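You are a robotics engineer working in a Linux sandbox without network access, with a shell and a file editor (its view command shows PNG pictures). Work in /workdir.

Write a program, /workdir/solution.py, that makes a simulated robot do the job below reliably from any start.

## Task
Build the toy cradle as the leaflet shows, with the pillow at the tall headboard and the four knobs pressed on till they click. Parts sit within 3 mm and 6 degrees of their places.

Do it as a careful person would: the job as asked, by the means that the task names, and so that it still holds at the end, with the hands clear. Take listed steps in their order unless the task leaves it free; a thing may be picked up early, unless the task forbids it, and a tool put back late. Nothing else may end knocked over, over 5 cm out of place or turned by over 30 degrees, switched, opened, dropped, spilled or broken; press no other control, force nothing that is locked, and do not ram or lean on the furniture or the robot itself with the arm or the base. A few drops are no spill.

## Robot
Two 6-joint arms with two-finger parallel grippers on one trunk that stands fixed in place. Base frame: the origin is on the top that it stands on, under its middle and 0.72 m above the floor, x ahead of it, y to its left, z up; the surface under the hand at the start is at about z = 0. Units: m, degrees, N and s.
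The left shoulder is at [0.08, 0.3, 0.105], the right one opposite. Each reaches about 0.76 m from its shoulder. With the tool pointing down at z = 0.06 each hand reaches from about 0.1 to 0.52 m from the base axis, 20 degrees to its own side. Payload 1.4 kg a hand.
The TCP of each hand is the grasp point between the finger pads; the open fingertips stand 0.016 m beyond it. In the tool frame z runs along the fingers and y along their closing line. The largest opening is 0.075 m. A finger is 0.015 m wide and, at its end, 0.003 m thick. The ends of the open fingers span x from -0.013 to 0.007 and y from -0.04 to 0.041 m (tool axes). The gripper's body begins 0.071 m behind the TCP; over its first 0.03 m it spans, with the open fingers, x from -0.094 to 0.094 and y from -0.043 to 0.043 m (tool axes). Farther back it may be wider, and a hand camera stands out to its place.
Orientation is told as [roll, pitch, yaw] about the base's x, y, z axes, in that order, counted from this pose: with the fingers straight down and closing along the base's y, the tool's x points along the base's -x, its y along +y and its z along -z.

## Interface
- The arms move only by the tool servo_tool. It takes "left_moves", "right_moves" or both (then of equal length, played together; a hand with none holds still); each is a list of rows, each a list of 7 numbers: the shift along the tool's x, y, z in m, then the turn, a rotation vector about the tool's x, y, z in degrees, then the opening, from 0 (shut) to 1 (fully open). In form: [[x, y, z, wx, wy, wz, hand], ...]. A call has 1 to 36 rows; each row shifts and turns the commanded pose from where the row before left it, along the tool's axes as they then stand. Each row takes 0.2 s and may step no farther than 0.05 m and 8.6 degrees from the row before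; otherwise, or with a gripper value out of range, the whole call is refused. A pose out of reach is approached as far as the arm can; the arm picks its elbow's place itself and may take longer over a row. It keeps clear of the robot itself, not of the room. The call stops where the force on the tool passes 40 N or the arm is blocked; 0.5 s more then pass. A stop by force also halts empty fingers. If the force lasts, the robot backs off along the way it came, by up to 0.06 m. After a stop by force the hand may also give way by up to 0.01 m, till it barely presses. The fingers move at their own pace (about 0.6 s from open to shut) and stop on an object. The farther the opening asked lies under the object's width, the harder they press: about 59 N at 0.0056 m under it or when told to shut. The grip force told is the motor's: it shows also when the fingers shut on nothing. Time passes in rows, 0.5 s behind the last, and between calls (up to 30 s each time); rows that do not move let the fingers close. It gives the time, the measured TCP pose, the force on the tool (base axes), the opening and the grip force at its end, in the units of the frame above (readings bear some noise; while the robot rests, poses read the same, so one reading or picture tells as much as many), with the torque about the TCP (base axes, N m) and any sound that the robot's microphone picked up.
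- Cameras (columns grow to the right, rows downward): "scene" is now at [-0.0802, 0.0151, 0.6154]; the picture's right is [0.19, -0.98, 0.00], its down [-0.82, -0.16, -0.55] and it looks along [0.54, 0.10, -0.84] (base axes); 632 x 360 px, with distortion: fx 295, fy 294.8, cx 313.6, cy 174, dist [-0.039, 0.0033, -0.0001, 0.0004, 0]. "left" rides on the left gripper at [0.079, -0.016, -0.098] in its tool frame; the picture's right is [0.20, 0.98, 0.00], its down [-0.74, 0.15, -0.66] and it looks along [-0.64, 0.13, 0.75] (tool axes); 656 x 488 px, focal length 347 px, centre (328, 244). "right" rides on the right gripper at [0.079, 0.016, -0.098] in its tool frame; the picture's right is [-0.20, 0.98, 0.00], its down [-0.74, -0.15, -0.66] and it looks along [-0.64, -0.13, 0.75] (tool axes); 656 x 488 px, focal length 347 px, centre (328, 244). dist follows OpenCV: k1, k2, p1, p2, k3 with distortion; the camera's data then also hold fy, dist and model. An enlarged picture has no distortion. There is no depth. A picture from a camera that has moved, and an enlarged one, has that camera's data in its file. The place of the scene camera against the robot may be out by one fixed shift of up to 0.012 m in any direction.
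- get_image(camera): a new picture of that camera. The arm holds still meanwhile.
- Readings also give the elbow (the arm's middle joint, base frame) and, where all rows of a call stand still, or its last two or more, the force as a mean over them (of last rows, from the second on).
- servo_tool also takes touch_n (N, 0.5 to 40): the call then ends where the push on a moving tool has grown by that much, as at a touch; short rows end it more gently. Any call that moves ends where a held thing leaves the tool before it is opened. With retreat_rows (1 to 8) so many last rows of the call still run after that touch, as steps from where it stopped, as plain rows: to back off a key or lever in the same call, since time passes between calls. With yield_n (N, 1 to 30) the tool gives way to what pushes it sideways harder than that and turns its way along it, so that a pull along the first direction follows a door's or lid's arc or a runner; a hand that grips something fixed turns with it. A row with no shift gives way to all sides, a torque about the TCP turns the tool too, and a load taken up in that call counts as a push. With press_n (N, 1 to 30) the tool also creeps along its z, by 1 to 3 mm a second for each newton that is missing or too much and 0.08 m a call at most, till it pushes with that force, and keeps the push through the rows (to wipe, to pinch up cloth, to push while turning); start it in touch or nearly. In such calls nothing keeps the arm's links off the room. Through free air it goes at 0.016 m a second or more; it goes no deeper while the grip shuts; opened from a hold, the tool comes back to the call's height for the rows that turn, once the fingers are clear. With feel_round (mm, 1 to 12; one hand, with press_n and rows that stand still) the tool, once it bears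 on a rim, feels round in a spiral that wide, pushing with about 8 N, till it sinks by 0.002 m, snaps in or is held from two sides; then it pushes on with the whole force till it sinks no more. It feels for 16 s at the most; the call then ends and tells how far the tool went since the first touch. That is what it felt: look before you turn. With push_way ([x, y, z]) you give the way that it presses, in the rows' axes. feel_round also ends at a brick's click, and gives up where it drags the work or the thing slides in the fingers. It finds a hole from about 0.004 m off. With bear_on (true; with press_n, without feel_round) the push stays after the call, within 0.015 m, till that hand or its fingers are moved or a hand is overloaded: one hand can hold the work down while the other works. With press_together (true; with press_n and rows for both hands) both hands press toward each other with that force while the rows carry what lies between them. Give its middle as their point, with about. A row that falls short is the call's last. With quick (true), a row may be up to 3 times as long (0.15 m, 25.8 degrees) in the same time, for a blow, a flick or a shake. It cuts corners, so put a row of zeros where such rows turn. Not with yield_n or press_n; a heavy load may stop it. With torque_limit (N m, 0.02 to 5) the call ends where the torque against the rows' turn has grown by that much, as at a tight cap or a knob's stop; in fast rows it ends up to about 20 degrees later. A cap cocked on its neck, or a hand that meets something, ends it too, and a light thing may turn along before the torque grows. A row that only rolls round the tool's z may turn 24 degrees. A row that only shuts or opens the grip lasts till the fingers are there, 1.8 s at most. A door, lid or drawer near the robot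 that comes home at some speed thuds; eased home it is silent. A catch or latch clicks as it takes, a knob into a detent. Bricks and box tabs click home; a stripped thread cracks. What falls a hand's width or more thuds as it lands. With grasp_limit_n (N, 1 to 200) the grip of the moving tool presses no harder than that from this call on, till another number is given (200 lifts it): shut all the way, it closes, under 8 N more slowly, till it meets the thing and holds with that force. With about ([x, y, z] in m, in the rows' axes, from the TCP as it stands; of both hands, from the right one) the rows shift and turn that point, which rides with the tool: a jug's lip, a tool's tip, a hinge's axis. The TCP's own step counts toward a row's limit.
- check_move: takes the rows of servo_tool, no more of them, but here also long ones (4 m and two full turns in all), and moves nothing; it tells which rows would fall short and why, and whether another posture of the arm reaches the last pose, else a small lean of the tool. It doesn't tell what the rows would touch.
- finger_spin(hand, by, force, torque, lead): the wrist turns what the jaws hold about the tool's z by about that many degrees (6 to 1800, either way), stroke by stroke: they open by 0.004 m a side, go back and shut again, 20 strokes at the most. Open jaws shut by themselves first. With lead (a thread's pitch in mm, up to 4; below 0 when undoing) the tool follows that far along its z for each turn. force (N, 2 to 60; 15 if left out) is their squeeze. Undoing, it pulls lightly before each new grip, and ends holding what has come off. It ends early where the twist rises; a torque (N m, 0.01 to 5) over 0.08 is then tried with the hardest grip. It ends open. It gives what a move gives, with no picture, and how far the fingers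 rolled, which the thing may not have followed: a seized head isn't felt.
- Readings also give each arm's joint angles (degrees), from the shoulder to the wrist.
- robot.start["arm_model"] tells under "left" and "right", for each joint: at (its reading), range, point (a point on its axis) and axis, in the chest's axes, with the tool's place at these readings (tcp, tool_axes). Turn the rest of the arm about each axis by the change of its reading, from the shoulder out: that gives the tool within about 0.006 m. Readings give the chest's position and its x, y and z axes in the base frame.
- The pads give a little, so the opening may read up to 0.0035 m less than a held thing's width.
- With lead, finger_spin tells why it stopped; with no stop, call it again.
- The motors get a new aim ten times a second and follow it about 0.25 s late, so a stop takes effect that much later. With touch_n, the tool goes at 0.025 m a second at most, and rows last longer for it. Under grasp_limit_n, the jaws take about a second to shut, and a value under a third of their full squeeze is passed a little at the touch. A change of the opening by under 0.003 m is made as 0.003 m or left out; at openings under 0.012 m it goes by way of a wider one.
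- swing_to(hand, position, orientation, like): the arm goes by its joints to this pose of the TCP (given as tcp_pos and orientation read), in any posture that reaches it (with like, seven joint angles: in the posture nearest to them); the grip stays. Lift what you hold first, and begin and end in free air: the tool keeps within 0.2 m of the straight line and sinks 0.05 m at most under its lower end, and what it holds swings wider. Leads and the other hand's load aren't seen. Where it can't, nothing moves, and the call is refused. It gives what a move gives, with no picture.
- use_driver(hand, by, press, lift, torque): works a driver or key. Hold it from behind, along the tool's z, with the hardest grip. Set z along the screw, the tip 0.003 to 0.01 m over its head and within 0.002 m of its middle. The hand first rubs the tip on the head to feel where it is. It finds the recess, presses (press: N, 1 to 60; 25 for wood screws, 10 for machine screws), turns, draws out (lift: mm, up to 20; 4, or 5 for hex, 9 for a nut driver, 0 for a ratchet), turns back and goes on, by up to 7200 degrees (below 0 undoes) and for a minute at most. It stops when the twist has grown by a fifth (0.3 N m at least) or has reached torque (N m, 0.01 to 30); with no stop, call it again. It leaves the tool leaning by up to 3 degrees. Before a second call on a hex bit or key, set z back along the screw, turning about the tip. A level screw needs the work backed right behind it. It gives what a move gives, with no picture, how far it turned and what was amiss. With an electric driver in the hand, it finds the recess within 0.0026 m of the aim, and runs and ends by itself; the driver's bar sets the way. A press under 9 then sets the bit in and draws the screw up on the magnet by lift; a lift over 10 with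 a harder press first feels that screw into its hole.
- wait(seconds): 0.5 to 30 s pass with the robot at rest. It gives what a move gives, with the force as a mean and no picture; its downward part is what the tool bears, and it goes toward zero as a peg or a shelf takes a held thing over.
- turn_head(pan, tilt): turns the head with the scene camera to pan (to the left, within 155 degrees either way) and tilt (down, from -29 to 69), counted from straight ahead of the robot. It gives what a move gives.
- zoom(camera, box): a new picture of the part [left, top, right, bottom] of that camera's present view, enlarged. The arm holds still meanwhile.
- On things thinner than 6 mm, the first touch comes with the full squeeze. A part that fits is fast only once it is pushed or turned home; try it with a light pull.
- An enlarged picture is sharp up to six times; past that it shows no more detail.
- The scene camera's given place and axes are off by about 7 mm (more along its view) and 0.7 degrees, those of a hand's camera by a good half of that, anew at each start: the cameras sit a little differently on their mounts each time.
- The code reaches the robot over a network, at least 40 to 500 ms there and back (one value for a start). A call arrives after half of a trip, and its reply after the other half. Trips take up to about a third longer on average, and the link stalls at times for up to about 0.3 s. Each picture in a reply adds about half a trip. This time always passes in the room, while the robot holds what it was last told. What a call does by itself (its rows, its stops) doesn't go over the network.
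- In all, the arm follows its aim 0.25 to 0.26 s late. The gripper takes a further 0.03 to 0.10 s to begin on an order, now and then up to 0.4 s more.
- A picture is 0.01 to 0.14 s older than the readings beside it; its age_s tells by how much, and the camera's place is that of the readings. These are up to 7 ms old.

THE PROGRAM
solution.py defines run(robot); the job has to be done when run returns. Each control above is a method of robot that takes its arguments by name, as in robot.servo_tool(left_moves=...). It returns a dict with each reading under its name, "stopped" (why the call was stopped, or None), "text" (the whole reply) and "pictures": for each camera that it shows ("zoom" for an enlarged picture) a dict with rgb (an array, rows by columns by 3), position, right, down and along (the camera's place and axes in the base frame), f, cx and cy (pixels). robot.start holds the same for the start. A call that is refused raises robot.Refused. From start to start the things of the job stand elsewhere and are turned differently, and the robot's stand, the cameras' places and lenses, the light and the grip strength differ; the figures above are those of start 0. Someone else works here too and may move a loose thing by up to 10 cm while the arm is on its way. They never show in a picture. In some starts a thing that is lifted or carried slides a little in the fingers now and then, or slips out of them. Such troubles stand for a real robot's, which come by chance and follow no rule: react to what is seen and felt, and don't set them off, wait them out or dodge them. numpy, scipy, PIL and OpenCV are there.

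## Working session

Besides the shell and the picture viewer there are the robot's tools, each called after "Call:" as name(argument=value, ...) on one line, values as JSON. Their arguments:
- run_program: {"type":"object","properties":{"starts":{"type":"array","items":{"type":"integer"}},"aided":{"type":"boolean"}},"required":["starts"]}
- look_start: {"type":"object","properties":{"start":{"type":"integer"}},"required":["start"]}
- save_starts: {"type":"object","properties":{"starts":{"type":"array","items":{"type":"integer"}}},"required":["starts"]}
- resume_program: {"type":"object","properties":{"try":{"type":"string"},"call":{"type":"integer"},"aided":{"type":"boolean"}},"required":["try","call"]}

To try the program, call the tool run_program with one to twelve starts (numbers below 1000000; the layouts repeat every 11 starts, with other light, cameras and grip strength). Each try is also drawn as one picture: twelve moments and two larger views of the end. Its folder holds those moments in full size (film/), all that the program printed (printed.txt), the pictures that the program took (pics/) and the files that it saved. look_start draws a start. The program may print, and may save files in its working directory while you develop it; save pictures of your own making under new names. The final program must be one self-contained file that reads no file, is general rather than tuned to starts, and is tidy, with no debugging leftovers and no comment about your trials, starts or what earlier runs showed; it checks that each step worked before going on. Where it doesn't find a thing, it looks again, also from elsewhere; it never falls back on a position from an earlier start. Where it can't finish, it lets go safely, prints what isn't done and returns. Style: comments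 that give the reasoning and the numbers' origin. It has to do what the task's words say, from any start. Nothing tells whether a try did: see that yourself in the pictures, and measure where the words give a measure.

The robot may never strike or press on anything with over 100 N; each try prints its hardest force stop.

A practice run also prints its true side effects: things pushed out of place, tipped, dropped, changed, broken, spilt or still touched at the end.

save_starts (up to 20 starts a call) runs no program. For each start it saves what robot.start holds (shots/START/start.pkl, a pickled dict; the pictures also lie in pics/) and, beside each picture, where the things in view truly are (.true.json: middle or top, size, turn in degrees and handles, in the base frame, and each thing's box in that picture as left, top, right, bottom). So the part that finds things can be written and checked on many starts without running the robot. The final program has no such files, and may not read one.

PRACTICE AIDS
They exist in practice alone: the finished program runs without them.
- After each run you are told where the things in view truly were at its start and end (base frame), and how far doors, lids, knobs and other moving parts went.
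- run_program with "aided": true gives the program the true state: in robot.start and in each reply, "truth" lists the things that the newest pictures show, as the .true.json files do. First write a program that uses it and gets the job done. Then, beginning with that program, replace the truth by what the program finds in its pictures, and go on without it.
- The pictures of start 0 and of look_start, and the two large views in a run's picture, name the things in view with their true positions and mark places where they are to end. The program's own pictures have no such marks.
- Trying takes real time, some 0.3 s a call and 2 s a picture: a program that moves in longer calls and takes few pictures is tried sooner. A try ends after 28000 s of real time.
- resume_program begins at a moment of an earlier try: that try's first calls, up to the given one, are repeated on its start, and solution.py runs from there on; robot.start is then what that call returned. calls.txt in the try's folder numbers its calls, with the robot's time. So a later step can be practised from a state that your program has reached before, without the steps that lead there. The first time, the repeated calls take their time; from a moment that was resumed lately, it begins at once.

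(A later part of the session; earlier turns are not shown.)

```bash
cd /workdir && cat src/g_plan.py src/h_job.py
```

```text
# ---------------------------------------------------------------- planning

class Grip:
    """A way to hold a part: the tool's pose in the part's frame, and the openings before and after closing."""

    def __init__(self, hold, width, cost, opening, force):
        self.hold, self.width, self.cost, self.opening, self.force = hold, width, cost, opening, force
        self.parting = opening if force == FIRM else width + 4 * MM


def grips(point, yaws, width, cost=0.0, room=18, force=FIRM):
    """Grips with the fingertips at `point`. The wedge-shaped fingers stand upright at a tilt of 20 degrees."""
    return [Grip(tool(np.array(point) * MM, yaw, tilt) @ shift(z=-FINGERTIP), width * MM, cost + ((tilt - 18) / 22) ** 2,
                 (width + room) * MM, force)
            for yaw in yaws for tilt in range(-20, 41, 10)]


PEG_GRIPS = [grip for y in (-45, 45) for grip in grips((0, y, 70), range(0, 360, 45), 6.6, 4)]
GRIPS = {
    "headboard": grips((0, 0, 63), (90, 270), 7) + PEG_GRIPS,
    "footboard": grips((0, 0, 33), (90, 270), 7) + PEG_GRIPS,
    "spindle": grips((0, 0, 29), (0,), 15),
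    "mattress": [grip for x in (-10, -5, 0, 5, 10) for grip in grips((x, 0, 7), (0, 180), 58, abs(x) / 50, 16, GENTLE)]
    + grips((52.8, 0, 20.5), (90, 270), 33.6, 2, force=GENTLE) + grips((52.8, 0, 20.5), (0, 180), 46.2, 2, force=GENTLE),
    "rail": [grip for x in (-40, 0, 40) for grip in grips((x, 0, 3.5), (0, 180), 16, abs(x) / 30)],
    "knob": grips((0, 0, 9.5), (0,), 20),
}
# The turns about its z that leave a part as it was, and how far it slides over pegs or into holes.
SPINS = {"headboard": (0,), "footboard": (0,), "spindle": range(0, 360, 15), "mattress": (0,), "rail": (0, 180),
         "knob": range(0, 360, 15)}
ENTRY = {"headboard": 11 * MM, "footboard": 11 * MM, "spindle": 11 * MM, "mattress": 0.0, "rail": 19 * MM, "knob": 9 * MM}
# The other toy's parts are not modelled; they are all lower than this.
CLUTTER = 0.05


def strain(arm, pose):
    """A cost for joints near their ends or a wrist far from straight; the pose must allow a lift of 15 mm."""
    offsets = arm.belief.value[arm.hand][:6]
    joints = inverse(arm.hand, pose) - offsets
    margin = leeway(joints)
    if margin > 2:
        margin = min(margin, leeway(inverse(arm.hand, shift(z=15 * MM) @ pose) - offsets))
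    if margin <= 2:
        return math.inf
    return (max(0, 22 - margin) / 12) ** 2 + ((joints[4] - 90) / 35) ** 2 + (joints[5] / 80) ** 2


def column(arm, pose, rise):
    """Readings from a pose straight up; where the arm can't go straight, the shoulder swings it up."""
    path, height = [arm.aim(pose)], 0.0
    while height < rise - 1e-6:
        stride = min(6 * MM + height / 3, 20 * MM, rise - height)
        joints = arm.aim(shift(z=stride) @ arm.pose_at(path[-1]))
        path.append(joints if leeway(joints) > 1 else arm.raised(path[-1], stride))
        height += stride
    return path


def stance(arm, bearing, radius, height, tilt):
    """Readings with the hand at a bearing from its shoulder, counted outward."""
    yaw = SIDE[arm.hand] * bearing
    return arm.aim(tool(arm_base(arm.hand) * [1, 1, 0] + rz(yaw) @ [radius, 0, height], yaw, tilt))


class Station:
    """One end of a move: the poses that a part may have there, each with a cost, among the other things."""

    def __init__(self, planner, thing, pose, placing):
        self.planner, self.thing, self.pose, self.placing, self.known = planner, thing, pose, placing, {}
        # The fingers can't follow the mattress all the way down between the spindles.
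        drops = range(0, 32, 4) if placing and thing.kind == "mattress" else (0,)
        self.poses = [(drop / 20, shift(z=drop * MM) @ pose @ frame(rz(spin))) for spin in SPINS[thing.kind] for drop in drops]
        self.obstacles = planner.obstacles(thing)
        near = planner.part_points(but=[thing])
        near = near[np.linalg.norm(near[:, :2] - pose[:2, 3], axis=1) < 0.16]
        own = Body(SHAPES[thing.kind], pose).corners()[:, 2]
        self.rise = max(near[:, 2].max(initial=CLUTTER), own.max()) + 0.025 - own.min()

    def options(self, arm, grip):
        return sorted(((cost + strain(arm, pose @ grip.hold), k) for k, (cost, pose) in enumerate(self.poses)))

    def bound(self, arm, grip):
        return self.options(arm, grip)[0][0]

    def crowding(self, arm, grip, pose):
        """A cost for coming within 6 mm of anything on the way down to a pose, or low over the clutter."""
        part = Body(SHAPES[self.thing.kind], inv(grip.hold))
        hand = gripper(np.eye(4), grip.parting if self.placing else grip.opening)
        low = [body.moved(pose).corners()[:, 2].min() for body in hand]
        if min(low) < 0.5 * MM or low[2] < 0.012:
            return math.inf
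        poses = [arm.pose_at(joints) for joints in column(arm, pose, self.rise)]
        gap = self.obstacles.gap(hand, poses, 6 * MM)
        if gap > 0 and not self.placing:
            gap = Obstacles([part.moved(pose)]).gap(hand, poses, gap)
        if gap > 0:
            free = [above for above in poses if above[2, 3] > pose[2, 3] + ENTRY[self.thing.kind] + 6 * MM]
            gap = self.obstacles.gap([part], free, gap)
        return math.inf if gap < MM else 3 * (1 - gap / (6 * MM)) ** 2 + (max(0, CLUTTER - low[2]) / 0.02) ** 2

    def best(self, arm, grip):
        """The least cost of this arm and grip here, and the part's pose that has it."""
        if (arm, grip) not in self.known:
            best = (math.inf, None)
            for cost, k in self.options(arm, grip):
                if cost < best[0]:
                    cost += self.crowding(arm, grip, self.poses[k][1] @ grip.hold)
                    best = min(best, (cost, self.poses[k][1]), key=lambda option: option[0])
            self.known[arm, grip] = best
        return self.known[arm, grip]


class Move:
    """A part's way from one station to another in one hand; its cost is infinite if there is none."""

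    def __init__(self, source, target):
        self.source, self.target, self.cost = source, target, math.inf
        ways = [(grip.cost + source.bound(arm, grip) + target.bound(arm, grip), arm, grip)
                for arm in source.planner.arms for grip in GRIPS[source.thing.kind]]
        for bound, arm, grip in sorted(ways, key=lambda way: way[0]):
            if bound < self.cost and grip.cost + source.best(arm, grip)[0] < self.cost:
                cost = grip.cost + source.best(arm, grip)[0] + target.best(arm, grip)[0]
                if cost < self.cost:
                    self.cost, self.arm, self.grip = cost, arm, grip


class Planner(World):
    def part_points(self, but):
        return skin([thing.body() for thing in self.things if thing.kind != "leaflet" and thing not in but])

    def obstacles(self, thing):
        """All but the thing and the arms, of which only the feet count, as the other arm makes way."""
        return Obstacles(self.bodies([thing, *self.arms]) + [links(arm.hand, arm.joints)[0] for arm in self.arms])

    def in_hand(self, arm):
        return next((thing for thing in self.things if thing.parent is arm), None)

    def route(self, arm, goal):
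        """The shortest of some paths, lifted or drawn in at either end, that keeps 20 mm clear if any does."""
        start, thing = arm.joints, self.in_hand(arm)
        load = gripper(np.eye(4), max(arm.width, arm.opening)) + ([Body(SHAPES[thing.kind], thing.local())] if thing else [])
        obstacles, corners = self.obstacles(thing), np.vstack([body.corners() for body in load])

        def gap(path):
            poses = [arm.pose_at(joints) for a, b in zip(path, path[1:])
                     for joints in np.linspace(a, b, 2 + int(np.abs(b - a).max() / 3))]
            return obstacles.gap(load, poses, min(0.02, min(apply(pose, corners)[:, 2].min() for pose in poses) - CLUTTER))

        def ways_out(joints):
            lifted = arm.raised(joints, 0.05)
            drawn_in = [stance(arm, -joints[0], radius, 0.24, 25) * [1, 1, 1, 1, 1, 0] + joints * [0, 0, 0, 0, 0, 1]
                        for radius in (0.28, 0.2)]
            return [[], [lifted]] + [[via] for via in drawn_in] + [[lifted, via] for via in drawn_in]

        paths = [[start] + out + into[::-1] + [goal] for out in ways_out(start) for into in ways_out(goal)]
        paths.sort(key=lambda path: np.abs(np.diff(path, axis=0)).max(1).sum())
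        wanted, best = min(gap([start, start]), gap([goal, goal])) - MM, (-math.inf, None)
        for path in paths:
            best = max(best, (gap(path), path), key=lambda option: option[0])
            if best[0] >= wanted:
                break
        if best[0] < min(wanted, 5 * MM):
            raise Setback("no clear way for the arm")
        return best[1][1:]

    def stopover(self, source, target, overview):
        """The best first of two moves by way of a free spot on the table, and the cost of both."""
        thing = source.thing
        overview.pose = self.scene.pose()
        blue = (self.plan_view(overview, TABLE, 0) > 0.3).astype(np.uint8)
        room = cv2.distanceTransform(cv2.morphologyEx(blue, cv2.MORPH_CLOSE, np.ones((3, 3))), cv2.DIST_L2, 3) * PLAN_CELL
        outline = skin([Body(SHAPES[thing.kind], np.eye(4))])[::5]
        ends = []
        for station in (source, target):
            ways = [(grip.cost + station.best(arm, grip)[0], arm, grip) for arm in self.arms for grip in GRIPS[thing.kind]]
            ends.append([way for way in sorted(ways, key=lambda way: way[0])[:5] if way[0] < math.inf])
        spots = []
        for x, y in PLAN[45:190:7, 90:410:7].reshape(-1, 2) if all(ends) else []:
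            for yaw in range(0, 360 // len(SPINS[thing.kind]), 30):
                pose = frame(rz(yaw), (x, y, 0))
                cells = ((apply(pose, outline)[:, :2] - PLAN[0, 0]) / PLAN_CELL).astype(int)
                if room[cells[:, 0], cells[:, 1]].min() > 0.012:
                    turns = [pose @ frame(rz(spin)) for spin in SPINS[thing.kind][::1 + len(SPINS[thing.kind]) // 8]]
                    spots.append((sum(min(cost + strain(arm, turn @ grip.hold) for cost, arm, grip in ways for turn in turns)
                                      for ways in ends), pose))
        best = (math.inf, None)
        for bound, pose in sorted(spots, key=lambda spot: spot[0])[:10]:
            if bound < best[0] - 0.5:
                first = Move(source, Station(self, thing, pose, True))
                best = min(best, (first.cost + Move(Station(self, thing, pose, False), target).cost, first),
                           key=lambda option: option[0])
        return best


# ---------------------------------------------------------------- the job

# The leaflet's steps 2 to 6: each part's place on the cradle's floor, in mm.
STEPS = [[("headboard", 84, 0, 36), ("footboard", -84, 0, 36)],
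         [("spindle", x, y, 36) for x in (-28, 28) for y in (-45, 45)],
         [("mattress", 0, 0, 36)],
         [("rail", 0, y, 102) for y in (-45, 45)],
         [("knob", x, y, 112) for x in (-84, 84) for y in (-45, 45)]]
# Doubts about a part just gripped (tool axes), just let go in its seat, and just let fall.
GRIPPED = spread([0.7, 0.15, 0.7], [0.3, 1, 0.3])
LET_GO = spread([0.6, 0.6, 2.5], [1.5, 1.5, 0.5])
LET_FALL = spread([4, 4, 1.5], [1, 1, 4])
HOVER = 7 * MM


def key_points(kind):
    """The points of a part that have to meet their places."""
    return np.array({"headboard": [[0, -45, -11], [0, 45, -11]], "footboard": [[0, -45, -11], [0, 45, -11]],
                     "spindle": [[0, 0, -11]], "mattress": [[-40, 0, 0], [40, 0, 0]],
                     "rail": [[-84, 0, 0], [84, 0, 0]], "knob": [[0, 0, 0]]}[kind]) * MM


class Builder(Planner):
    def __init__(self, robot):
        super().__init__(robot)
        self.floor = None

    # ---- getting about and looking

    def travel(self, arm, goal):
        arm.glide(self.route(arm, goal))

    def park(self, arm):
        """Out to the side, where the arm neither hides the table nor is in the other's way."""
        goal = stance(arm, 100, 0.38, 0.2, 20)
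        if np.abs(goal - arm.joints).max() > 10:
            self.travel(arm, goal)

    def look(self, arm, things, twice=False):
        """Updates (thing, wider doubts) pairs from the hand's camera, and `twice` from the scene camera too."""
        shots = [(arm.camera.whole(), arm.camera)]
        if twice:
            shots.append((self.close_up(self.scene, *[thing for thing, _ in things]), self.scene))
        seen = [[self.see(shot, camera, thing, doubts) for thing, doubts in things] for shot, camera in shots]
        return [any(views) for views in zip(*seen)]

    def find(self, kinds):
        """Looks for these things from the head, then from each hand at several bearings; gives those not found."""
        views = [(None, 0)] + [(arm, bearing) for bearing in (65, 15, -40) for arm in self.arms[::-1]]
        for arm, bearing in views:
            for other in self.arms:
                if other is not arm:
                    self.park(other)
            if arm:
                self.travel(arm, stance(arm, bearing, 0.19, 0.16, 0))
            camera = arm.camera if arm else self.scene
            overview, missing = camera.whole(), []
            for kind in kinds:
                thing = self.add(kind)
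                for part, x, y in IN_HOLDER if kind == "holder" else []:
                    self.add(part, thing, shift(x * MM, y * MM, 16 * MM), IN_ITS_HOLE)
                if not self.seek(camera, overview, thing) and kind != "leaflet":
                    missing.append(kind)
            kinds = missing
            if not kinds:
                break
        return kinds

    def survey(self):
        self.turn_head(0, 55)
        for arm in self.arms:
            # The fingers in its own picture tell how the camera sits on the hand.
            self.see(arm.camera.whole(), arm.camera, arm)
            arm.glide(column(arm, arm.pose(), 0.05)[1:] + [stance(arm, 0, 0.28, 0.24, 25)])
        missing = self.find(["floor", "leaflet", "leaflet", "holder"] + ON_TABLE)
        self.floor = self.of_kind("floor")[0]
        return missing

    # ---- fine positioning

    def home_in(self, arm, goal, points, height, tolerance, look):
        """Settles and looks till the shoulder alone would bring some points of the tool down to their goal.

        `goal` gives the tool's pose from what is known at the time. Returns the height left to sink.
        """
        for _ in range(5):
            arm.settle(arm.raised(arm.aim(goal()), height))
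            look()
            wanted, left = apply(goal(), points), 0.0
            for _ in range(3):
                miss = apply(arm.pose_at(arm.raised(arm.joints, -left)), points) - wanted
                left += miss[:, 2].mean()
            self.miss = miss
            if np.linalg.norm(miss[:, :2], axis=1).max() < tolerance:
                break
        return left

    def descend(self, arm, pose, height):
        """Goes down the column over a pose, to some height above it."""
        above = shift(z=height) @ pose
        rise = arm.pose()[2, 3] - above[2, 3]
        if rise > 0:
            path = column(arm, pose, rise + height)
            arm.glide([joints for joints in path[-2::-1] if arm.pose_at(joints)[2, 3] > above[2, 3] + 3 * MM]
                      + [arm.raised(arm.aim(pose), height) if height < 2 * HOVER else arm.aim(above)])

    def ascend(self, arm, rise):
        arm.glide(column(arm, arm.pose(), rise)[1:])

    # ---- taking a part

    def pick(self, move):
        arm, grip, thing = move.arm, move.grip, move.source.thing
        planned = thing.pose()
        hold = inv(planned) @ move.source.best(arm, grip)[1] @ grip.hold
        base = thing.parent or thing
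        arm.opening = grip.opening
        self.travel(arm, column(arm, planned @ hold, move.source.rise)[-1])
        if not self.look(arm, [(base, (NUDGED, SHOVED))])[0]:
            raise Lost(base)
        if norm((inv(planned) @ thing.pose())[:3, 3]) > 0.03:
            raise Setback("the part has moved")

        def goal():
            return thing.pose() @ hold

        def look():
            if not self.look(arm, [(base, (NUDGED,))])[0]:
                raise Lost(base)

        tips = np.array([[0, side * grip.opening / 4, FINGERTIP] for side in (-1, 1)])
        clear = thing.body().corners()[:, 2].max() + 8 * MM - apply(goal(), tips)[:, 2].min()
        self.descend(arm, goal(), clear)
        arm.settle(arm.joints)
        look()
        self.descend(arm, goal(), HOVER)
        arm.lower(self.home_in(arm, goal, tips, HOVER, 0.9 * MM, look))
        self.grasp(arm, thing, grip, hold)
        self.ascend(arm, move.source.rise)
        base.loosen(NUDGED) if base is not thing else None
        self.check_hold(arm, thing)

    def grasp(self, arm, thing, grip, hold):
        """Shuts the fingers. They centre and square the part; along the pads it stays where it was."""
        off = twist(shift(*-PINCH) @ inv(arm.pose()) @ thing.pose() @ hold @ shift(*PINCH)) * [1, 0, 1, 0, 1, 0]
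        arm.shut(grip.force)
        if grip.force == FIRM and not -4 * MM < arm.width - grip.width < 2 * MM:
            arm.open(grip.opening)
            raise Setback("the fingers didn't close on the " + thing.kind)
        thing.put(arm, shift(*PINCH) @ untwist(off) @ shift(*-PINCH) @ inv(hold), GRIPPED)
        thing.done, arm.grip_used = False, grip

    def check_hold(self, arm, thing):
        if not self.look(arm, [(thing, (SLID,))], twice=True)[0]:
            raise Setback("the part isn't seen in the hand")

    # ---- putting a part down

    def carry(self, arm, thing, pose):
        """Takes the held part over a pose; gives the turn or height at which it is best put there, and the column's rise."""
        used, target = arm.grip_used, Station(self, thing, pose, True)
        cost, chosen = target.best(arm, Grip(inv(thing.local()), used.width, 0, used.opening, used.force))
        if cost == math.inf:
            raise Setback("the part can't be placed as it is held")
        self.travel(arm, column(arm, chosen @ inv(thing.local()), target.rise - (chosen[2, 3] - pose[2, 3]))[-1])
        return inv(pose) @ chosen, target.rise

    def release(self, arm, thing, parent, local, doubt, rise):
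        arm.open(arm.grip_used.parting)
        thing.put(parent, local, doubt)
        self.ascend(arm, rise)

    def set_down(self, arm, thing, spot):
        """Stands the held part on the table."""
        turn, rise = self.carry(arm, thing, spot)
        pose = spot @ frame(turn[:3, :3])

        def goal():
            return pose @ inv(thing.local())

        self.descend(arm, goal(), 2 * HOVER)
        points = apply(thing.local(), key_points(thing.kind))
        arm.lower(self.home_in(arm, goal, points, 1.5 * HOVER, 2 * MM, lambda: self.check_hold(arm, thing)) + 2 * MM)
        self.release(arm, thing, None, pose, NUDGED, rise)
        self.look(arm, [(thing, (SHOVED,))])

    def fit_in(self, arm, thing, seat):
        """Brings the held part into its seat on the floor, lets go and sees whether it sits."""
        floor, kind = self.floor, thing.kind
        turn, rise = self.carry(arm, thing, floor.pose() @ seat)
        place = seat @ turn

        def goal(height=ENTRY[kind]):
            return floor.pose() @ shift(z=height) @ place @ inv(thing.local())

        def height():
            return (inv(floor.pose() @ place) @ thing.pose())[2, 3]

        def look():
            floor_seen, part_seen = self.look(arm, [(floor, (NUDGED, SHOVED)), (thing, (SLID,))], twice=True)
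            if not floor_seen:
                raise Lost(floor)

        look()
        points = apply(thing.local(), key_points(kind))
        if kind == "mattress":
            arm.settle(arm.joints)
            look()
            self.descend(arm, goal(), HOVER)
            arm.lower(self.home_in(arm, goal, points, HOVER, 0.8 * MM, look))
            self.release(arm, thing, floor, seat, LET_FALL, rise)
        else:
            self.descend(arm, goal(), 1.5 * HOVER)
            for attempt in range(4):
                arm.lower(self.home_in(arm, goal, points, HOVER, 0.5 * MM, look) + 5 * MM)
                if height() < ENTRY[kind] - 3 * MM:
                    break
                arm.glide([arm.raised(arm.joints, 1.5 * HOVER)])
                floor.loosen(NUDGED)
            else:
                raise Setback("the " + kind + " didn't find its seat")
            self.sink(arm, goal, height)
            if kind == "knob":
                self.press(arm, seat)
            arm.relax()
            self.release(arm, thing, floor, seat @ frame(turn[:3, :3]), LET_GO, rise)
        floor.loosen(NUDGED)
        return self.sits(arm, thing, seat @ frame(turn[:3, :3]))

    def sink(self, arm, goal, height):
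        """Goes straight down to the seat and a little beyond, rocking the joints so that none sticks."""
        start = arm.pose()
        for left in np.linspace(height(), -1.5 * MM, 2 + int(height() / (3 * MM)))[1:]:
            arm.shake(arm.aim(goal(left)), [0.9, 0.9])

    def press(self, arm, seat):
        """Pushes a knob on, ever harder till it clicks."""
        rest, clicks = arm.joints + arm.sag, arm.clicks
        for force in range(6, 37, 3):
            arm.play([rest + arm.wind_up(np.array([0, 0, -force]))] * 2)
            if arm.clicks > clicks:
                return
        raise Setback("no click")

    def sits(self, arm, thing, seat):
        seen = self.look(arm, [(self.floor, (SHOVED,)), (thing, (LET_FALL,))], twice=True)[1]
        off = twist(inv(seat) @ thing.local())
        self.off = off
        thing.done = seen and norm(off[:3]) < 2 * MM and norm(off[3:]) < 3.5 * DEG
        if thing.done and thing.kind != "mattress":
            thing.put(self.floor, seat, IN_ITS_HOLE)
        return thing.done

    # ---- the whole

    def moves(self, kind, seat):
        return [Move(Station(self, thing, thing.pose(), False), Station(self, thing, self.floor.pose() @ seat, True))
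                for thing in self.of_kind(kind) if not thing.done]

    def choose_head_end(self):
        """The floor's ends are alike, so the headboard goes where boards and mattress are best got in."""
        costs = []
        for _ in range(2):
            self.floor.put(None, self.floor.pose() @ frame(rz(180)), NUDGED)
            costs.append(sum(min([limit] + [move.cost for move in self.moves(kind, shift(x * MM, y * MM, z * MM))])
                             for (kind, x, y, z), limit in zip(STEPS[0] + STEPS[2], (50, 50, 8))))
        if costs[0] < costs[1]:
            self.floor.put(None, self.floor.pose() @ frame(rz(180)), NUDGED)

    def place_one(self, kind, seat):
        move = min(self.moves(kind, seat), key=lambda move: move.cost)
        thing, first = move.source.thing, None
        if move.cost > 5 and kind in ON_TABLE:
            for arm in self.arms:
                self.park(arm)
            cost, first = self.stopover(move.source, move.target, self.scene.whole())
            first = first if cost + 2 < move.cost else None
        move = first or move
        if move.cost == math.inf:
            raise Setback("no way to bring the " + kind)
        for arm in self.arms:
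            if arm is not move.arm:
                self.park(arm)
        self.pick(move)
        if first:
            self.set_down(move.arm, thing, move.target.pose)
            return False
        return self.fit_in(move.arm, thing, seat)

    def build(self):
        self.survey()
        self.choose_head_end()
        self.todo = [(kind, shift(x * MM, y * MM, z * MM)) for step in STEPS for kind, x, y, z in step]
        self.finish()

    def finish(self):
        while self.todo:
            if self.place_one(*self.todo[0]):
                self.todo.pop(0)
            elif self.of_kind(self.todo[0][0])[0].parent is self.floor:
                self.todo.pop(0)
        for arm in self.arms:
            self.park(arm)


class Lost(Setback):
    def __init__(self, thing):
        super().__init__("the " + thing.kind + " isn't where it was")
        self.thing = thing


def run(robot):
    Builder(robot).build()
```

```bash
cd /workdir && cat build.py dev/hook.py dev/hook2.py dev/off.py dev/t_plan.py dev/t_rel.py lg; ls runs; ls runs/016_start0 runs/016_start0/state
```

```text
import sys,glob
src=''.join(open(f).read() for f in sorted(glob.glob('/workdir/src/*.py'))).rstrip()+'\n'
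if len(sys.argv)>1:
    for extra in sys.argv[2:]: src+='\n\n'+open(extra).read()
    src+='\n\n'+open('/workdir/dev/hook.py').read().replace("exec(open('/workdir/dev/hook2.py').read())",open('/workdir/dev/hook2.py').read())
open('/workdir/solution.py','w').write(src); compile(src,'solution.py','exec'); print(src.count('\n'),'lines')
# dev instrumentation, appended by build.py in dev builds only
import time as _t, pickle as _p, traceback as _tb, os as _os
np.set_printoptions(precision=2,suppress=True,linewidth=200)
_LOG=None; _N=[0]; _CALL=[0]; _CLOCK=[0]
def say(*a):
    global _LOG
    if _LOG is None: _LOG=open('log.txt','w')
    print('%4d'%_CALL[0],*a,file=_LOG,flush=True)
def tw(x): return np.r_[x[:3]*1000,x[3:]/DEG]
def brief(P): return '(%.1f %.1f %.1f yaw %.1f lean %.1f)'%(*(P[:3,3]*1000),heading(P[:3,0]),lean(P))
def label(t): return getattr(t,'kind',None) or getattr(t,'hand',None) or getattr(t,'name','?')
def _draw(fit,txt):
    im=fit.shot.rgb[:,:,::-1].astype(np.uint8).copy(); m=fit.marks
    if len(m)>=8:
        for u,h in zip(m.shot.project(m.points)[0],fit.hits): cv2.circle(im,tuple((u*4).round().astype(int)),4,(0,255,0) if h else (0,0,255),-1,cv2.LINE_AA,2)
    cv2.putText(im,txt,(3,im.shape[0]-6),0,0.5,(0,255,255),1); _os.makedirs('fits',exist_ok=True); cv2.imwrite('fits/%03d.jpg'%_N[0],im,[1,80])
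def _wrap(cls,name,after=None,before=None):
    f=getattr(cls,name)
    def g(*a,**k):
        try:
            if before: before(*a,**k)
        except Exception: say('HOOKERR',_tb.format_exc())
        try: r=f(*a,**k)
        except Exception as e:
            if not getattr(e,'_said',0): e._said=1; say('!!',name,type(e).__name__,e, '' if isinstance(e,Setback) else _tb.format_exc())
            raise
        try:
            if after: after(r,*a,**k)
        except Exception: say('HOOKERR',_tb.format_exc())
        return r
    setattr(cls,name,g)
def _m(fit,w,shot,cam,thing,extra=None):
    _N[0]+=1; t='#%d %s sees %s n=%d sup %.2f fill %.2f sur %.1f%s'%(_N[0],cam.name,label(thing),len(fit.marks),fit.support,fit.fill(),fit.surprise,'' if extra is None else ' +%.0f'%(extra[0]*1000))
    say('     ',t,tw(fit.twist)); _draw(fit,t)
_wrap(World,'measure',_m)
_wrap(World,'see',lambda r,w,s,c,t,*a,**k: r is True or say('      see ->',r,label(t)))
_wrap(World,'guesses',lambda r,w,s,k,*a: say('guess',[('%.2f'%sc,brief(p)) for sc,p in r]))
_wrap(World,'seek',lambda r,w,c,o,t,*a,**k: say('seek',t.kind,r,brief(t.pose())))
class _Spy:
    def __init__(s,r): s._r=r; s.truth={}
    def __getattr__(s,n):
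        f=getattr(s._r,n)
        if n in('start','Refused'): return f
        def g(**k):
            r=f(**k); _CALL[0]+=1; _CLOCK[0]=r.get('clock',_CLOCK[0])
            odd=[l for l in r['text'].split('\n') if l and not l.startswith(('left_','right_','chest','head pan','clock','left joints allow','right joints allow'))] if n not in('zoom','get_image') else []
            if odd or r['stopped']: say('   >>',n,r['stopped'],odd)
            if r.get('truth'): s.truth=r['truth']
            return r
        return g
exec(open('/workdir/dev/hook2.py').read())
_run=run
def run(robot):
    t=_t.process_time()
    try: _run(_Spy(robot))
    except Exception as e: say('CRASH',_tb.format_exc()); print('CRASH',repr(e)[:80])
    finally: say('END clock',_CLOCK[0],'cpu %.0f'%(_t.process_time()-t))
def _tr(w,kind,P):
    T=[t for t in (w.robot.truth or []) if t['name'].endswith(kind)]
    if not T: return ''
    t=min(T,key=lambda t:norm(np.array(t['centre'][:2])-P[:2,3])); return 'TRUE %s yaw %s tilt %s z %s'%(t['centre'],t['yaw'],t.get('tilt'),t.get('foot_top_z'))
def _g(g): h=g.hold; return 'tilt %.0f at %s'%(math.acos(-h[2,2])/DEG*(1 if h[2,0]<0 else -1),apply(h,[0,0,FINGERTIP])*1000)
_wrap(Builder,'pick',before=lambda w,m: say('PICK',m.source.thing.kind,m.arm.hand,'cost %.1f'%m.cost,_g(m.grip),brief(m.source.thing.pose())))
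_wrap(Builder,'grasp',lambda r,w,a,t,g,h: say('  grasp w %.1f'%(a.width*1000),'off',tw(twist(t.local()@h))))
_wrap(Builder,'home_in',lambda r,w,a,*k: say('  home_in left %.1f miss'%(r*1000),(w.miss[:,:2]*1000).ravel(),'sag',a.sag))
_wrap(Arm,'settle',lambda r,a,j: say('    settle err',a.joints-j))
_Z=[0]
_wrap(Arm,'lower',lambda r,a,h: say('  lower %.1f went %.1f F'%(h*1000,(_Z[0]-a.pose()[2,3])*1000),a.force),lambda a,h:_Z.__setitem__(0,a.pose()[2,3]))
_wrap(Builder,'sink',lambda r,w,a,g,h: say('  sink h %.1f'%(h()*1000),'off',tw(twist(inv(g(0))@a.pose())),'F',a.force))
_wrap(Builder,'fit_in',before=lambda w,a,t,s: say('FIT',t.kind,s[:3,3]*1000))
_wrap(Builder,'set_down',before=lambda w,a,t,s: say('SETDOWN',t.kind,brief(s)))
_wrap(Builder,'sits',lambda r,w,a,t,s: say('SITS',r,t.kind,tw(w.off),'floor',brief(w.floor.pose()),_tr(w,'floor',w.floor.pose()),'|',_tr(w,t.kind,t.pose())))
_wrap(Arm,'wind_up',lambda r,a,f: say('    press',f,'pinch',apply(a.pose(),PINCH)*1000,'F',a.force))
_wrap(Planner,'stopover',lambda r,*a: say('stopover',r[0]))
class _P(_p.Pickler):
    def persistent_id(s,o):
        if isinstance(o,_Spy): return 'robot'
        if isinstance(o,type) and globals().get(o.__name__) is o and o.__module__==Arm.__module__: return o.__name__
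        if isinstance(o,dict) and 'rgb' in o: return 'lens '+_json.dumps({k:v for k,v in o.items() if k in('f','cx','cy','dist')},default=list)
import json as _json
def _save(w,*a):
    _os.makedirs('state',exist_ok=True); _P(open('state/%d.pkl'%_CALL[0],'wb')).dump(w)
def _load(f,robot):
    class U(_p.Unpickler):
        def persistent_load(s,i): return robot if i=='robot' else _json.loads(i[5:]) if i.startswith('lens ') else globals()[i]
    return U(open(f,'rb')).load()
_wrap(Builder,'place_one',before=_save)
_run0=run
def run(robot):
    if _os.path.exists('/workdir/dev/resume.txt'):
        r,c=open('/workdir/dev/resume.txt').read().split(); _CALL[0]=int(c)
        w=_load('/workdir/runs/%s/state/%s.pkl'%(r,c),robot); w.finish()
    else: _run0(robot)
import sys,glob,json,pickle,time
sys.path.insert(0,'/workdir/dev')
for f in sorted(glob.glob('/workdir/src/*.py')): exec(compile(open(f).read(),f,'exec'))
from mont import mont
np.set_printoptions(precision=2,suppress=True,linewidth=170)
def campose(p): return frame(Rotation.from_matrix(np.array([p['right'],p['down'],p['along']]).T).as_matrix(),p['position'])
def brief(P): return '(%.0f %.0f %.0f y%.0f)'%(*(P[:3,3]*1000),heading(P[:3,0]))
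def loadpic(f):
    p=json.load(open(f+'.json')); p['rgb']=cv2.imread(f+'.png')[:,:,::-1].copy(); return p
class Fake:
    class Refused(Exception): pass
    def __init__(s,k): s.start=pickle.load(open('/workdir/shots/%d/start.pkl'%k,'rb'))
def world(k,cls=None):
    w=(cls or World)(Fake(k)); p=loadpic(sorted(glob.glob('/workdir/runs/013_start%d/pics/*_zoom.png'%k))[0][:-4])
    w.belief.value[w.scene]=campose(p)
    for arm in w.arms:
        s=SIDE[arm.hand]; arm.joints=arm.command=inverse(arm.hand,tool((0.06,s*0.56,0.2),s*90,20))
    return w,Shot(p,campose(p))
def truth(k):
    seen=[]
    for x in glob.glob(f'/workdir/shots/{k}/pics/*.true.json'):
        for t in json.load(open(x))['things']:
            e=(t['name'].replace('cradle ',''),*t['centre'][:2],t['yaw'])
            if e not in seen: seen.append(e)
    if k==1: seen.append(('knob',.262,-.483,0))
    if k==5: seen.append(('knob',.16,-.5,0))
    fb=[e for e in seen if e[0]=='footboard'][0]; H=frame(rz(fb[3]+180),(fb[1],fb[2],0))@shift(-.0211)
    out=[(e[0],frame(rz(e[3]+(180 if e[0]=='mattress' else 0)),(e[1],e[2],0))) for e in seen if e[0] in('floor','mattress','rail','knob')]
    return out+[('holder',H)]
exec(open('/workdir/dev/off.py').read())
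def setup(k):
    w,o=world(k,Planner); w.close_up=lambda *a:o
    for _ in range(2): w.seek(w.scene,o,w.add('leaflet'))
    for n,p in truth(k):
        t=w.add(n,None,p)
        if n=='holder':
            for m,x,y in IN_HOLDER: w.add(m,t,shift(x*MM,y*MM,0.016),IN_ITS_HOLE)
    return w,o
SE=[('headboard',84,0,36),('footboard',-84,0,36)]+[('spindle',x,y,36) for x in(-28,28) for y in(-45,45)]+[('mattress',0,0,36)]+[('rail',0,y,102) for y in(-45,45)]+[('knob',x,y,112) for x in(-84,84) for y in(-45,45)]
def desc(m):
    if m.cost==math.inf: return 'NONE'
    h=m.grip.hold; return '%s%.1f t%.0f%s'%(m.arm.hand[0],m.cost,math.acos(-h[2,2])/DEG*(1 if h[2,0]<0 else -1),'' if abs(h[0,3])+abs(h[1,3])<.02 else 'P')
for k in map(int,sys.argv[1:]):
  for turn in (0,180):
    w,o=setup(k); floor=w.of_kind('floor')[0]; floor.put(None,floor.pose()@frame(rz(turn)),JUST_SPOTTED); line=[]; t0=time.time()
    for kind,x,y,z in SE:
        seat=shift(x*MM,y*MM,z*MM); w.fixed={}
        ms=[Move(Station(w,t,t.pose(),False),Station(w,t,floor.pose()@seat,True)) for t in w.of_kind(kind) if not t.done]
        m=min(ms,key=lambda m:m.cost); s=kind[0]+':'+desc(m)
        if kind=='mattress' and m.cost<math.inf: s+=' drop%.0f'%(m.target.best(m.arm,m.grip)[1][2,3]*1000-36)
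        if m.cost>5 and kind in ON_TABLE:
            c,f=w.stopover(m.source,m.target,o); s+='[%.1f %s %s]'%(c,desc(f),brief(f.target.pose)) if f else '[none]'
        line.append(s); m.source.thing.put(floor,seat,IN_ITS_HOLE); m.source.thing.done=True
    print(k,turn,'%.0fs'%(time.time()-t0),' | '.join(line),flush=True)
src=open('/workdir/dev/t_plan.py').read(); exec(src[:src.index('for k in map')])
ims=[]
for k,turn in [(1,0),(2,0),(3,180),(9,0),(10,0)]:
    w,o=setup(k); floor=w.of_kind('floor')[0]; floor.put(None,floor.pose()@frame(rz(turn)),JUST_SPOTTED)
    for kind,x,y,z in SE[:6]:
        t=[t for t in w.of_kind(kind) if not t.done][0]; t.put(floor,shift(x*MM,y*MM,z*MM),IN_ITS_HOLE); t.done=True
    t=w.of_kind('mattress')[0]; a=Station(w,t,t.pose(),False); b=Station(w,t,floor.pose()@shift(z=.036),True)
    for st in (a,b):
        ways=sorted([(g.cost+st.best(arm,g)[0],arm.hand[0],i) for arm in w.arms for i,g in enumerate(GRIPS['mattress'])])
        print(k,[('%.1f'%c,h,i//7,i%7*10-20) for c,h,i in ways[:6]])
    ims.append((w.plan_view(o,TABLE,0)*255).astype(np.uint8)[::-1,::-1])
cv2.imwrite('tmp/l.png',np.vstack([np.hstack(ims[:3]),np.hstack(ims[3:]+[ims[0]*0])]))
#!/bin/bash
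# lg RUN [pattern]: log without the single fits
grep -v '  #[0-9]* ' /workdir/runs/$1*/log.txt | cut -c1-${W:-210}
002_start0
003_start0
004_start0
005_start0
006_start0
007_start0
008_start0
009_start0
010_start0
010_start13
011_start11
012_start5
013_start0
013_start1
013_start10
013_start2
013_start3
013_start4
013_start5
013_start6
013_start7
013_start8
013_start9
014_start0
015_start0
016_start0
runs/016_start0:
calls.txt
film
film.png
fits
log.txt
pics
printed.txt
solution.py
state

runs/016_start0/state:
254.pkl
289.pkl
335.pkl
383.pkl
430.pkl
```

```bash
cd /workdir && ./lg 016 | head -150; ls runs/016_start0/film runs/014_start0/pics | head -60
```

```text
 256 stopover 2.848973746043547
 256 PICK mattress right cost 0.2 tilt 10 at [-5.  0.  7.] (393.2 -368.4 -0.0 yaw 175.7 lean 0.0)
 260     settle err [-0.04  0.12 -0.03  0.1   0.12 -0.04]
 263     settle err [ 0.03 -0.07  0.16 -0.02 -0.02  0.06]
 264   home_in left 6.5 miss [-0.49  0.59 -0.45  0.58] sag [ 0.01 -0.03 -0.09 -0.05 -0.06 -0.01]
 267   lower 6.5 went 6.8 F [-0.3 -0.4  0.7]
 268   grasp w 40.9 off [-0.59 -0.   -0.01 -0.    0.03  0.  ]
 271       see -> False mattress
 271 SETDOWN mattress (157.0 -123.0 0.0 yaw -120.0 lean 0.0)
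 274     settle err [-0.25  0.02  0.19  0.11  0.09 -0.28]
 276       see -> False mattress
 277     settle err [-0.04  0.24 -0.29  0.05  0.1  -0.03]
 279       see -> False mattress
 280     settle err [-0.03 -0.32  0.01 -0.05  0.07 -0.13]
 282       see -> False mattress
 282   home_in left 10.7 miss [ 1.17 -0.21  1.86 -0.58] sag [ 0.21  0.01 -0.03 -0.12 -0.23  0.27]
 286   lower 12.7 went 7.4 F [-1.7 -2.2 11.1]
 290 PICK mattress left cost 2.5 tilt 20 at [0. 0. 7.] (153.9 -115.9 0.0 yaw -117.3 lean 0.0)
 295     settle err [-0.38  0.15 -0.2   0.22 -0.03 -0.4 ]
 298     settle err [-0.21 -0.17 -0.1   0.03 -0.18 -0.14]
 300     settle err [-0.02  0.16 -0.04  0.03  0.16  0.1 ]
 302     settle err [ 0.09 -0.17 -0.02  0.01  0.   -0.04]
 303   home_in left 8.6 miss [-0.49 -0.56 -0.53 -0.62] sag [ 0.09 -0.48  0.2   0.08 -0.08  0.09]
 307   lower 8.6 went 7.8 F [-1.2  1.   0. ]
 308   grasp w 39.9 off [ 0.92  0.    0.32  0.    0.02 -0.  ]
 311       see -> False mattress
 311 FIT mattress [ 0.  0. 36.]
 314       see -> False mattress
 314       see -> False mattress
 315     settle err [ 0.07 -0.39  0.61 -0.33  0.01  0.14]
 317       see -> False mattress
 317       see -> False mattress
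 319     settle err [ 0.15  0.18 -0.24  0.21 -0.18  0.01]
 321       see -> False mattress
 321       see -> False mattress
 322     settle err [0.02 0.33 0.01 0.02 0.02 0.19]
 324       see -> False mattress
 324       see -> False mattress
 325     settle err [ 0.06 -0.37  0.16  0.02 -0.06 -0.09]
 327       see -> False mattress
 327       see -> False mattress
 327   home_in left 8.2 miss [-0.62  0.24 -0.62  0.11] sag [-0.1  -0.32 -0.15  0.13  0.05 -0.07]
 331   lower 8.2 went 8.0 F [-0.9  0.7  0.2]
 335 SITS False mattress [-3.97  0.64 -4.95  0.44 -2.16 -0.32] floor (344.0 92.5 -0.0 yaw -1.3 lean 0.0) TRUE [0.342, 0.091, 0.018] yaw -1.0 tilt 0 z [0.0, 0.036] | TRUE [0.335, 0.091, 0.049] yaw 179.0 tilt 0 z
 335 PICK rail left cost 1.5 tilt 20 at [0.  0.  3.5] (199.8 -203.3 0.1 yaw 67.5 lean 0.0)
 339     settle err [-0.11  0.23 -1.43  0.55  0.28 -0.04]
 342     settle err [-0.11  0.44 -0.09  0.14  0.04 -0.05]
 344     settle err [-0.03  0.32 -0.3   0.26  0.09 -0.04]
 345   home_in left 5.6 miss [0.76 0.45 0.76 0.46] sag [ 0.05 -0.97  1.03 -0.49 -0.22  0.02]
 348   lower 5.6 went 6.8 F [-1.7  3.8  0.1]
 349   grasp w 14.9 off [-1.12 -0.   -0.93 -0.   -0.28  0.  ]
 352 FIT rail [  0. -45. 102.]
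 355       see -> None rail
 357     settle err [ 0.24 -0.68  1.2  -0.61  0.03  0.31]
 359       see -> None rail
 360     settle err [ 0.03 -0.19  0.32 -0.12 -0.18 -0.06]
 362       see -> None rail
 363     settle err [ 0.11 -0.16  0.02  0.04 -0.06  0.09]
 365       see -> None rail
 366     settle err [-0.15 -0.22  0.26 -0.23 -0.04 -0.14]
 368       see -> None rail
 369     settle err [ 0.04  0.2   0.04 -0.09  0.09  0.02]
 371       see -> None rail
 371   home_in left 5.6 miss [ 0.08 -0.08  0.08 -0.07] sag [-0.12 -0.28 -0.16  0.16 -0.11 -0.12]
 374   lower 10.6 went 12.5 F [-1.1  1.3 -1.3]
 378   sink h -0.6 off [-0.37 -0.43  0.78 -0.23  0.16 -0.08] F [ 1.  -0.1  0.2]
 383 SITS True rail [-0.39 -0.22 -0.5  -2.28  0.1   0.08] floor (343.7 92.0 -0.0 yaw -1.3 lean 0.0) TRUE [0.342, 0.091, 0.018] yaw -1.0 tilt 0 z [0.0, 0.036] | TRUE [0.34, 0.046, 0.107] yaw 179.0 tilt 0 z [0.10
 383 PICK rail left cost 3.9 tilt -0 at [-40.    0.    3.5] (165.6 7.3 -0.0 yaw 52.2 lean 0.0)
 387     settle err [-0.14  0.04 -0.2  -0.08 -0.21 -0.13]
 390     settle err [-0.09  0.01 -0.29  0.08 -0.08  0.16]
 391   home_in left 7.9 miss [ 0.38 -0.7   0.43 -0.63] sag [ 0.02 -0.32  0.16  0.16  0.08 -0.14]
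 395   lower 7.9 went 7.6 F [-1.2  0.8  1.1]
 396   grasp w 15.2 off [ 0.11  0.    0.11  0.    0.09 -0.  ]
 399 FIT rail [  0.  45. 102.]
 404     settle err [ 0.23 -0.19  0.53 -0.2  -0.06  0.19]
 407     settle err [ 0.04 -0.01 -0.16  0.24  0.    0.21]
 410     settle err [ 0.    0.07  0.17 -0.1   0.08 -0.1 ]
 413     settle err [ 0.15 -0.15  0.12 -0.17  0.05  0.07]
 416     settle err [-0.02  0.18  0.14  0.    0.02  0.04]
 418   home_in left 5.4 miss [-0.77  0.26 -0.77  0.19] sag [-0.24 -0.25 -0.36  0.31  0.01 -0.4 ]
 421   lower 10.4 went 12.6 F [-1.4  1.4 -0.3]
 425   sink h -0.4 off [ 0.5  -0.22  0.42  0.   -0.07  0.05] F [ 0.4 -0.4  0.7]
 430 SITS True rail [ 0.13  0.05 -0.31  0.06  0.03 -0.01] floor (343.5 91.5 -0.0 yaw -1.3 lean 0.0) TRUE [0.342, 0.091, 0.018] yaw -1.0 tilt 0 z [0.0, 0.036] | TRUE [0.342, 0.136, 0.107] yaw 179.0 tilt 0 z [0.1
 431 PICK knob right cost 0.0 tilt 20 at [0.  0.  9.5] (429.7 -187.4 -0.0 yaw 0.2 lean 0.0)
 435     settle err [-0.11  0.14  0.11 -0.07 -0.28  0.09]
 438     settle err [ 0.08 -0.1   0.04 -0.04 -0.01 -0.13]
 439   home_in left 7.5 miss [ 0.1  -0.13 -0.04 -0.17] sag [ 0.24 -0.02 -0.13 -0.05 -0.05  0.3 ]
 443   lower 7.5 went 6.6 F [-1.3 -0.8  0.6]
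 444   grasp w 18.2 off [ 0.27  0.    0.68 -0.    0.1  -0.  ]
 447 FIT knob [-84. -45. 112.]
 450       see -> None knob
 452     settle err [-0.02 -0.    0.33 -0.04 -0.03  0.1 ]
 454       see -> None knob
 455     settle err [-0.15 -0.05  0.22 -0.18 -0.06 -0.08]
 457       see -> None knob
 458     settle err [-0.03  0.04 -0.33  0.26 -0.18  0.02]
 460       see -> None knob
 460   home_in left 8.2 miss [-0.02  0.17] sag [ 0.36 -0.01 -0.28 -0.08  0.13  0.28]
 463   lower 13.2 went 13.3 F [-0.9 -1.6 -0.9]
 465   sink h 1.7 off [-1.74  0.02 -1.13 -0.01 -0.34 -0.14] F [0.6 1.1 2.6]
 465     press [ 0  0 -6] pinch [258.61  47.76 131.85] F [0.6 1.1 2.6]
 466     press [ 0  0 -9] pinch [258.52  47.32 131.15] F [-0.3 -0.3  3.5]
 467     press [  0   0 -12] pinch [258.43  47.11 130.75] F [0.6 0.  6.7]
 468     press [  0   0 -15] pinch [257.73  46.99 130.36] F [ 0.1 -0.2  9.7]
 469     press [  0   0 -18] pinch [257.24  46.65 129.86] F [ 0.4  1.5 14.3]
 470     press [  0   0 -21] pinch [256.69  44.14 128.96] F [ 0.  -0.7 16. ]
 471    >> servo_tool None ['heard: snap']
 471     press [  0   0 -24] pinch [256.02  41.33 127.39] F [-0.1 -1.9 19.3]
 472     press [  0   0 -27] pinch [256.13  39.78 126.1 ] F [-1.  -0.8 22.2]
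 473     press [  0   0 -30] pinch [253.46  32.78 122.34] F [-0.4 -2.6 23.1]
 474     press [  0   0 -33] pinch [254.85  32.5  119.55] F [ 0.  -2.9 24.9]
 475     press [  0   0 -36] pinch [254.98  32.26 119.14] F [-1.2 -2.9 27.1]
 476 !! fit_in Setback no click 
 476 CRASH Traceback (most recent call last):
  File "solution.py", line 1646, in run
    try: _run(_Spy(robot))
         ~~~~^^^^^^^^^^^^^
  File "solution.py", line 1640, in run
    w=_load('/workdir/runs/%s/state/%s.pkl'%(r,c),robot); w.finish()
                                                          ~~~~~~~~^^
  File "solution.py", line 1538, in finish
    if self.place_one(*self.todo[0]):
       ~~~~~~~~~~~~~~^^^^^^^^^^^^^^^
  File "solution.py", line 1578, in g
    try: r=f(*a,**k)
           ~^^^^^^^^
  File "solution.py", line 1528, in place_one
    return self.fit_in(move.arm, thing, seat)
           ~~~~~~~~~~~^^^^^^^^^^^^^^^^^^^^^^^
  File "solution.py", line 1578, in g
    try: r=f(*a,**k)
           ~^^^^^^^^
  File "solution.py", line 1464, in fit_in
    self.press(arm, seat)
    ~~~~~~~~~~^^^^^^^^^^^
  File "solution.py", line 1483, in press
    raise Setback("no click")
<run_path>.Setback: no click

 476 END clock 884.6 cpu 28
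runs/014_start0/pics:
000_left.json
000_left.png
000_right.json
000_right.png
000_scene.json
000_scene.png
002_scene.json
002_scene.png
003_left.json
003_left.png
005_right.json
005_right.png
011_zoom.json
011_zoom.png
012_zoom.json
012_zoom.png
013_zoom.json
013_zoom.png
014_zoom.json
014_zoom.png
016_zoom.json
016_zoom.png
017_zoom.json
017_zoom.png
018_zoom.json
018_zoom.png
019_zoom.json
019_zoom.png
020_zoom.json
020_zoom.png
022_zoom.json
022_zoom.png
025_left.json
025_left.png
029_left.json
029_left.png
033_left.json
033_left.png
040_left.json
040_left.png
041_zoom.json
041_zoom.png
043_left.json
043_left.png
044_zoom.json
044_zoom.png
049_left.json
049_left.png
050_zoom.json
050_zoom.png
053_left.json
053_left.png
054_zoom.json
054_zoom.png
057_left.json
057_left.png
058_zoom.json
058_zoom.png
061_left.json
```

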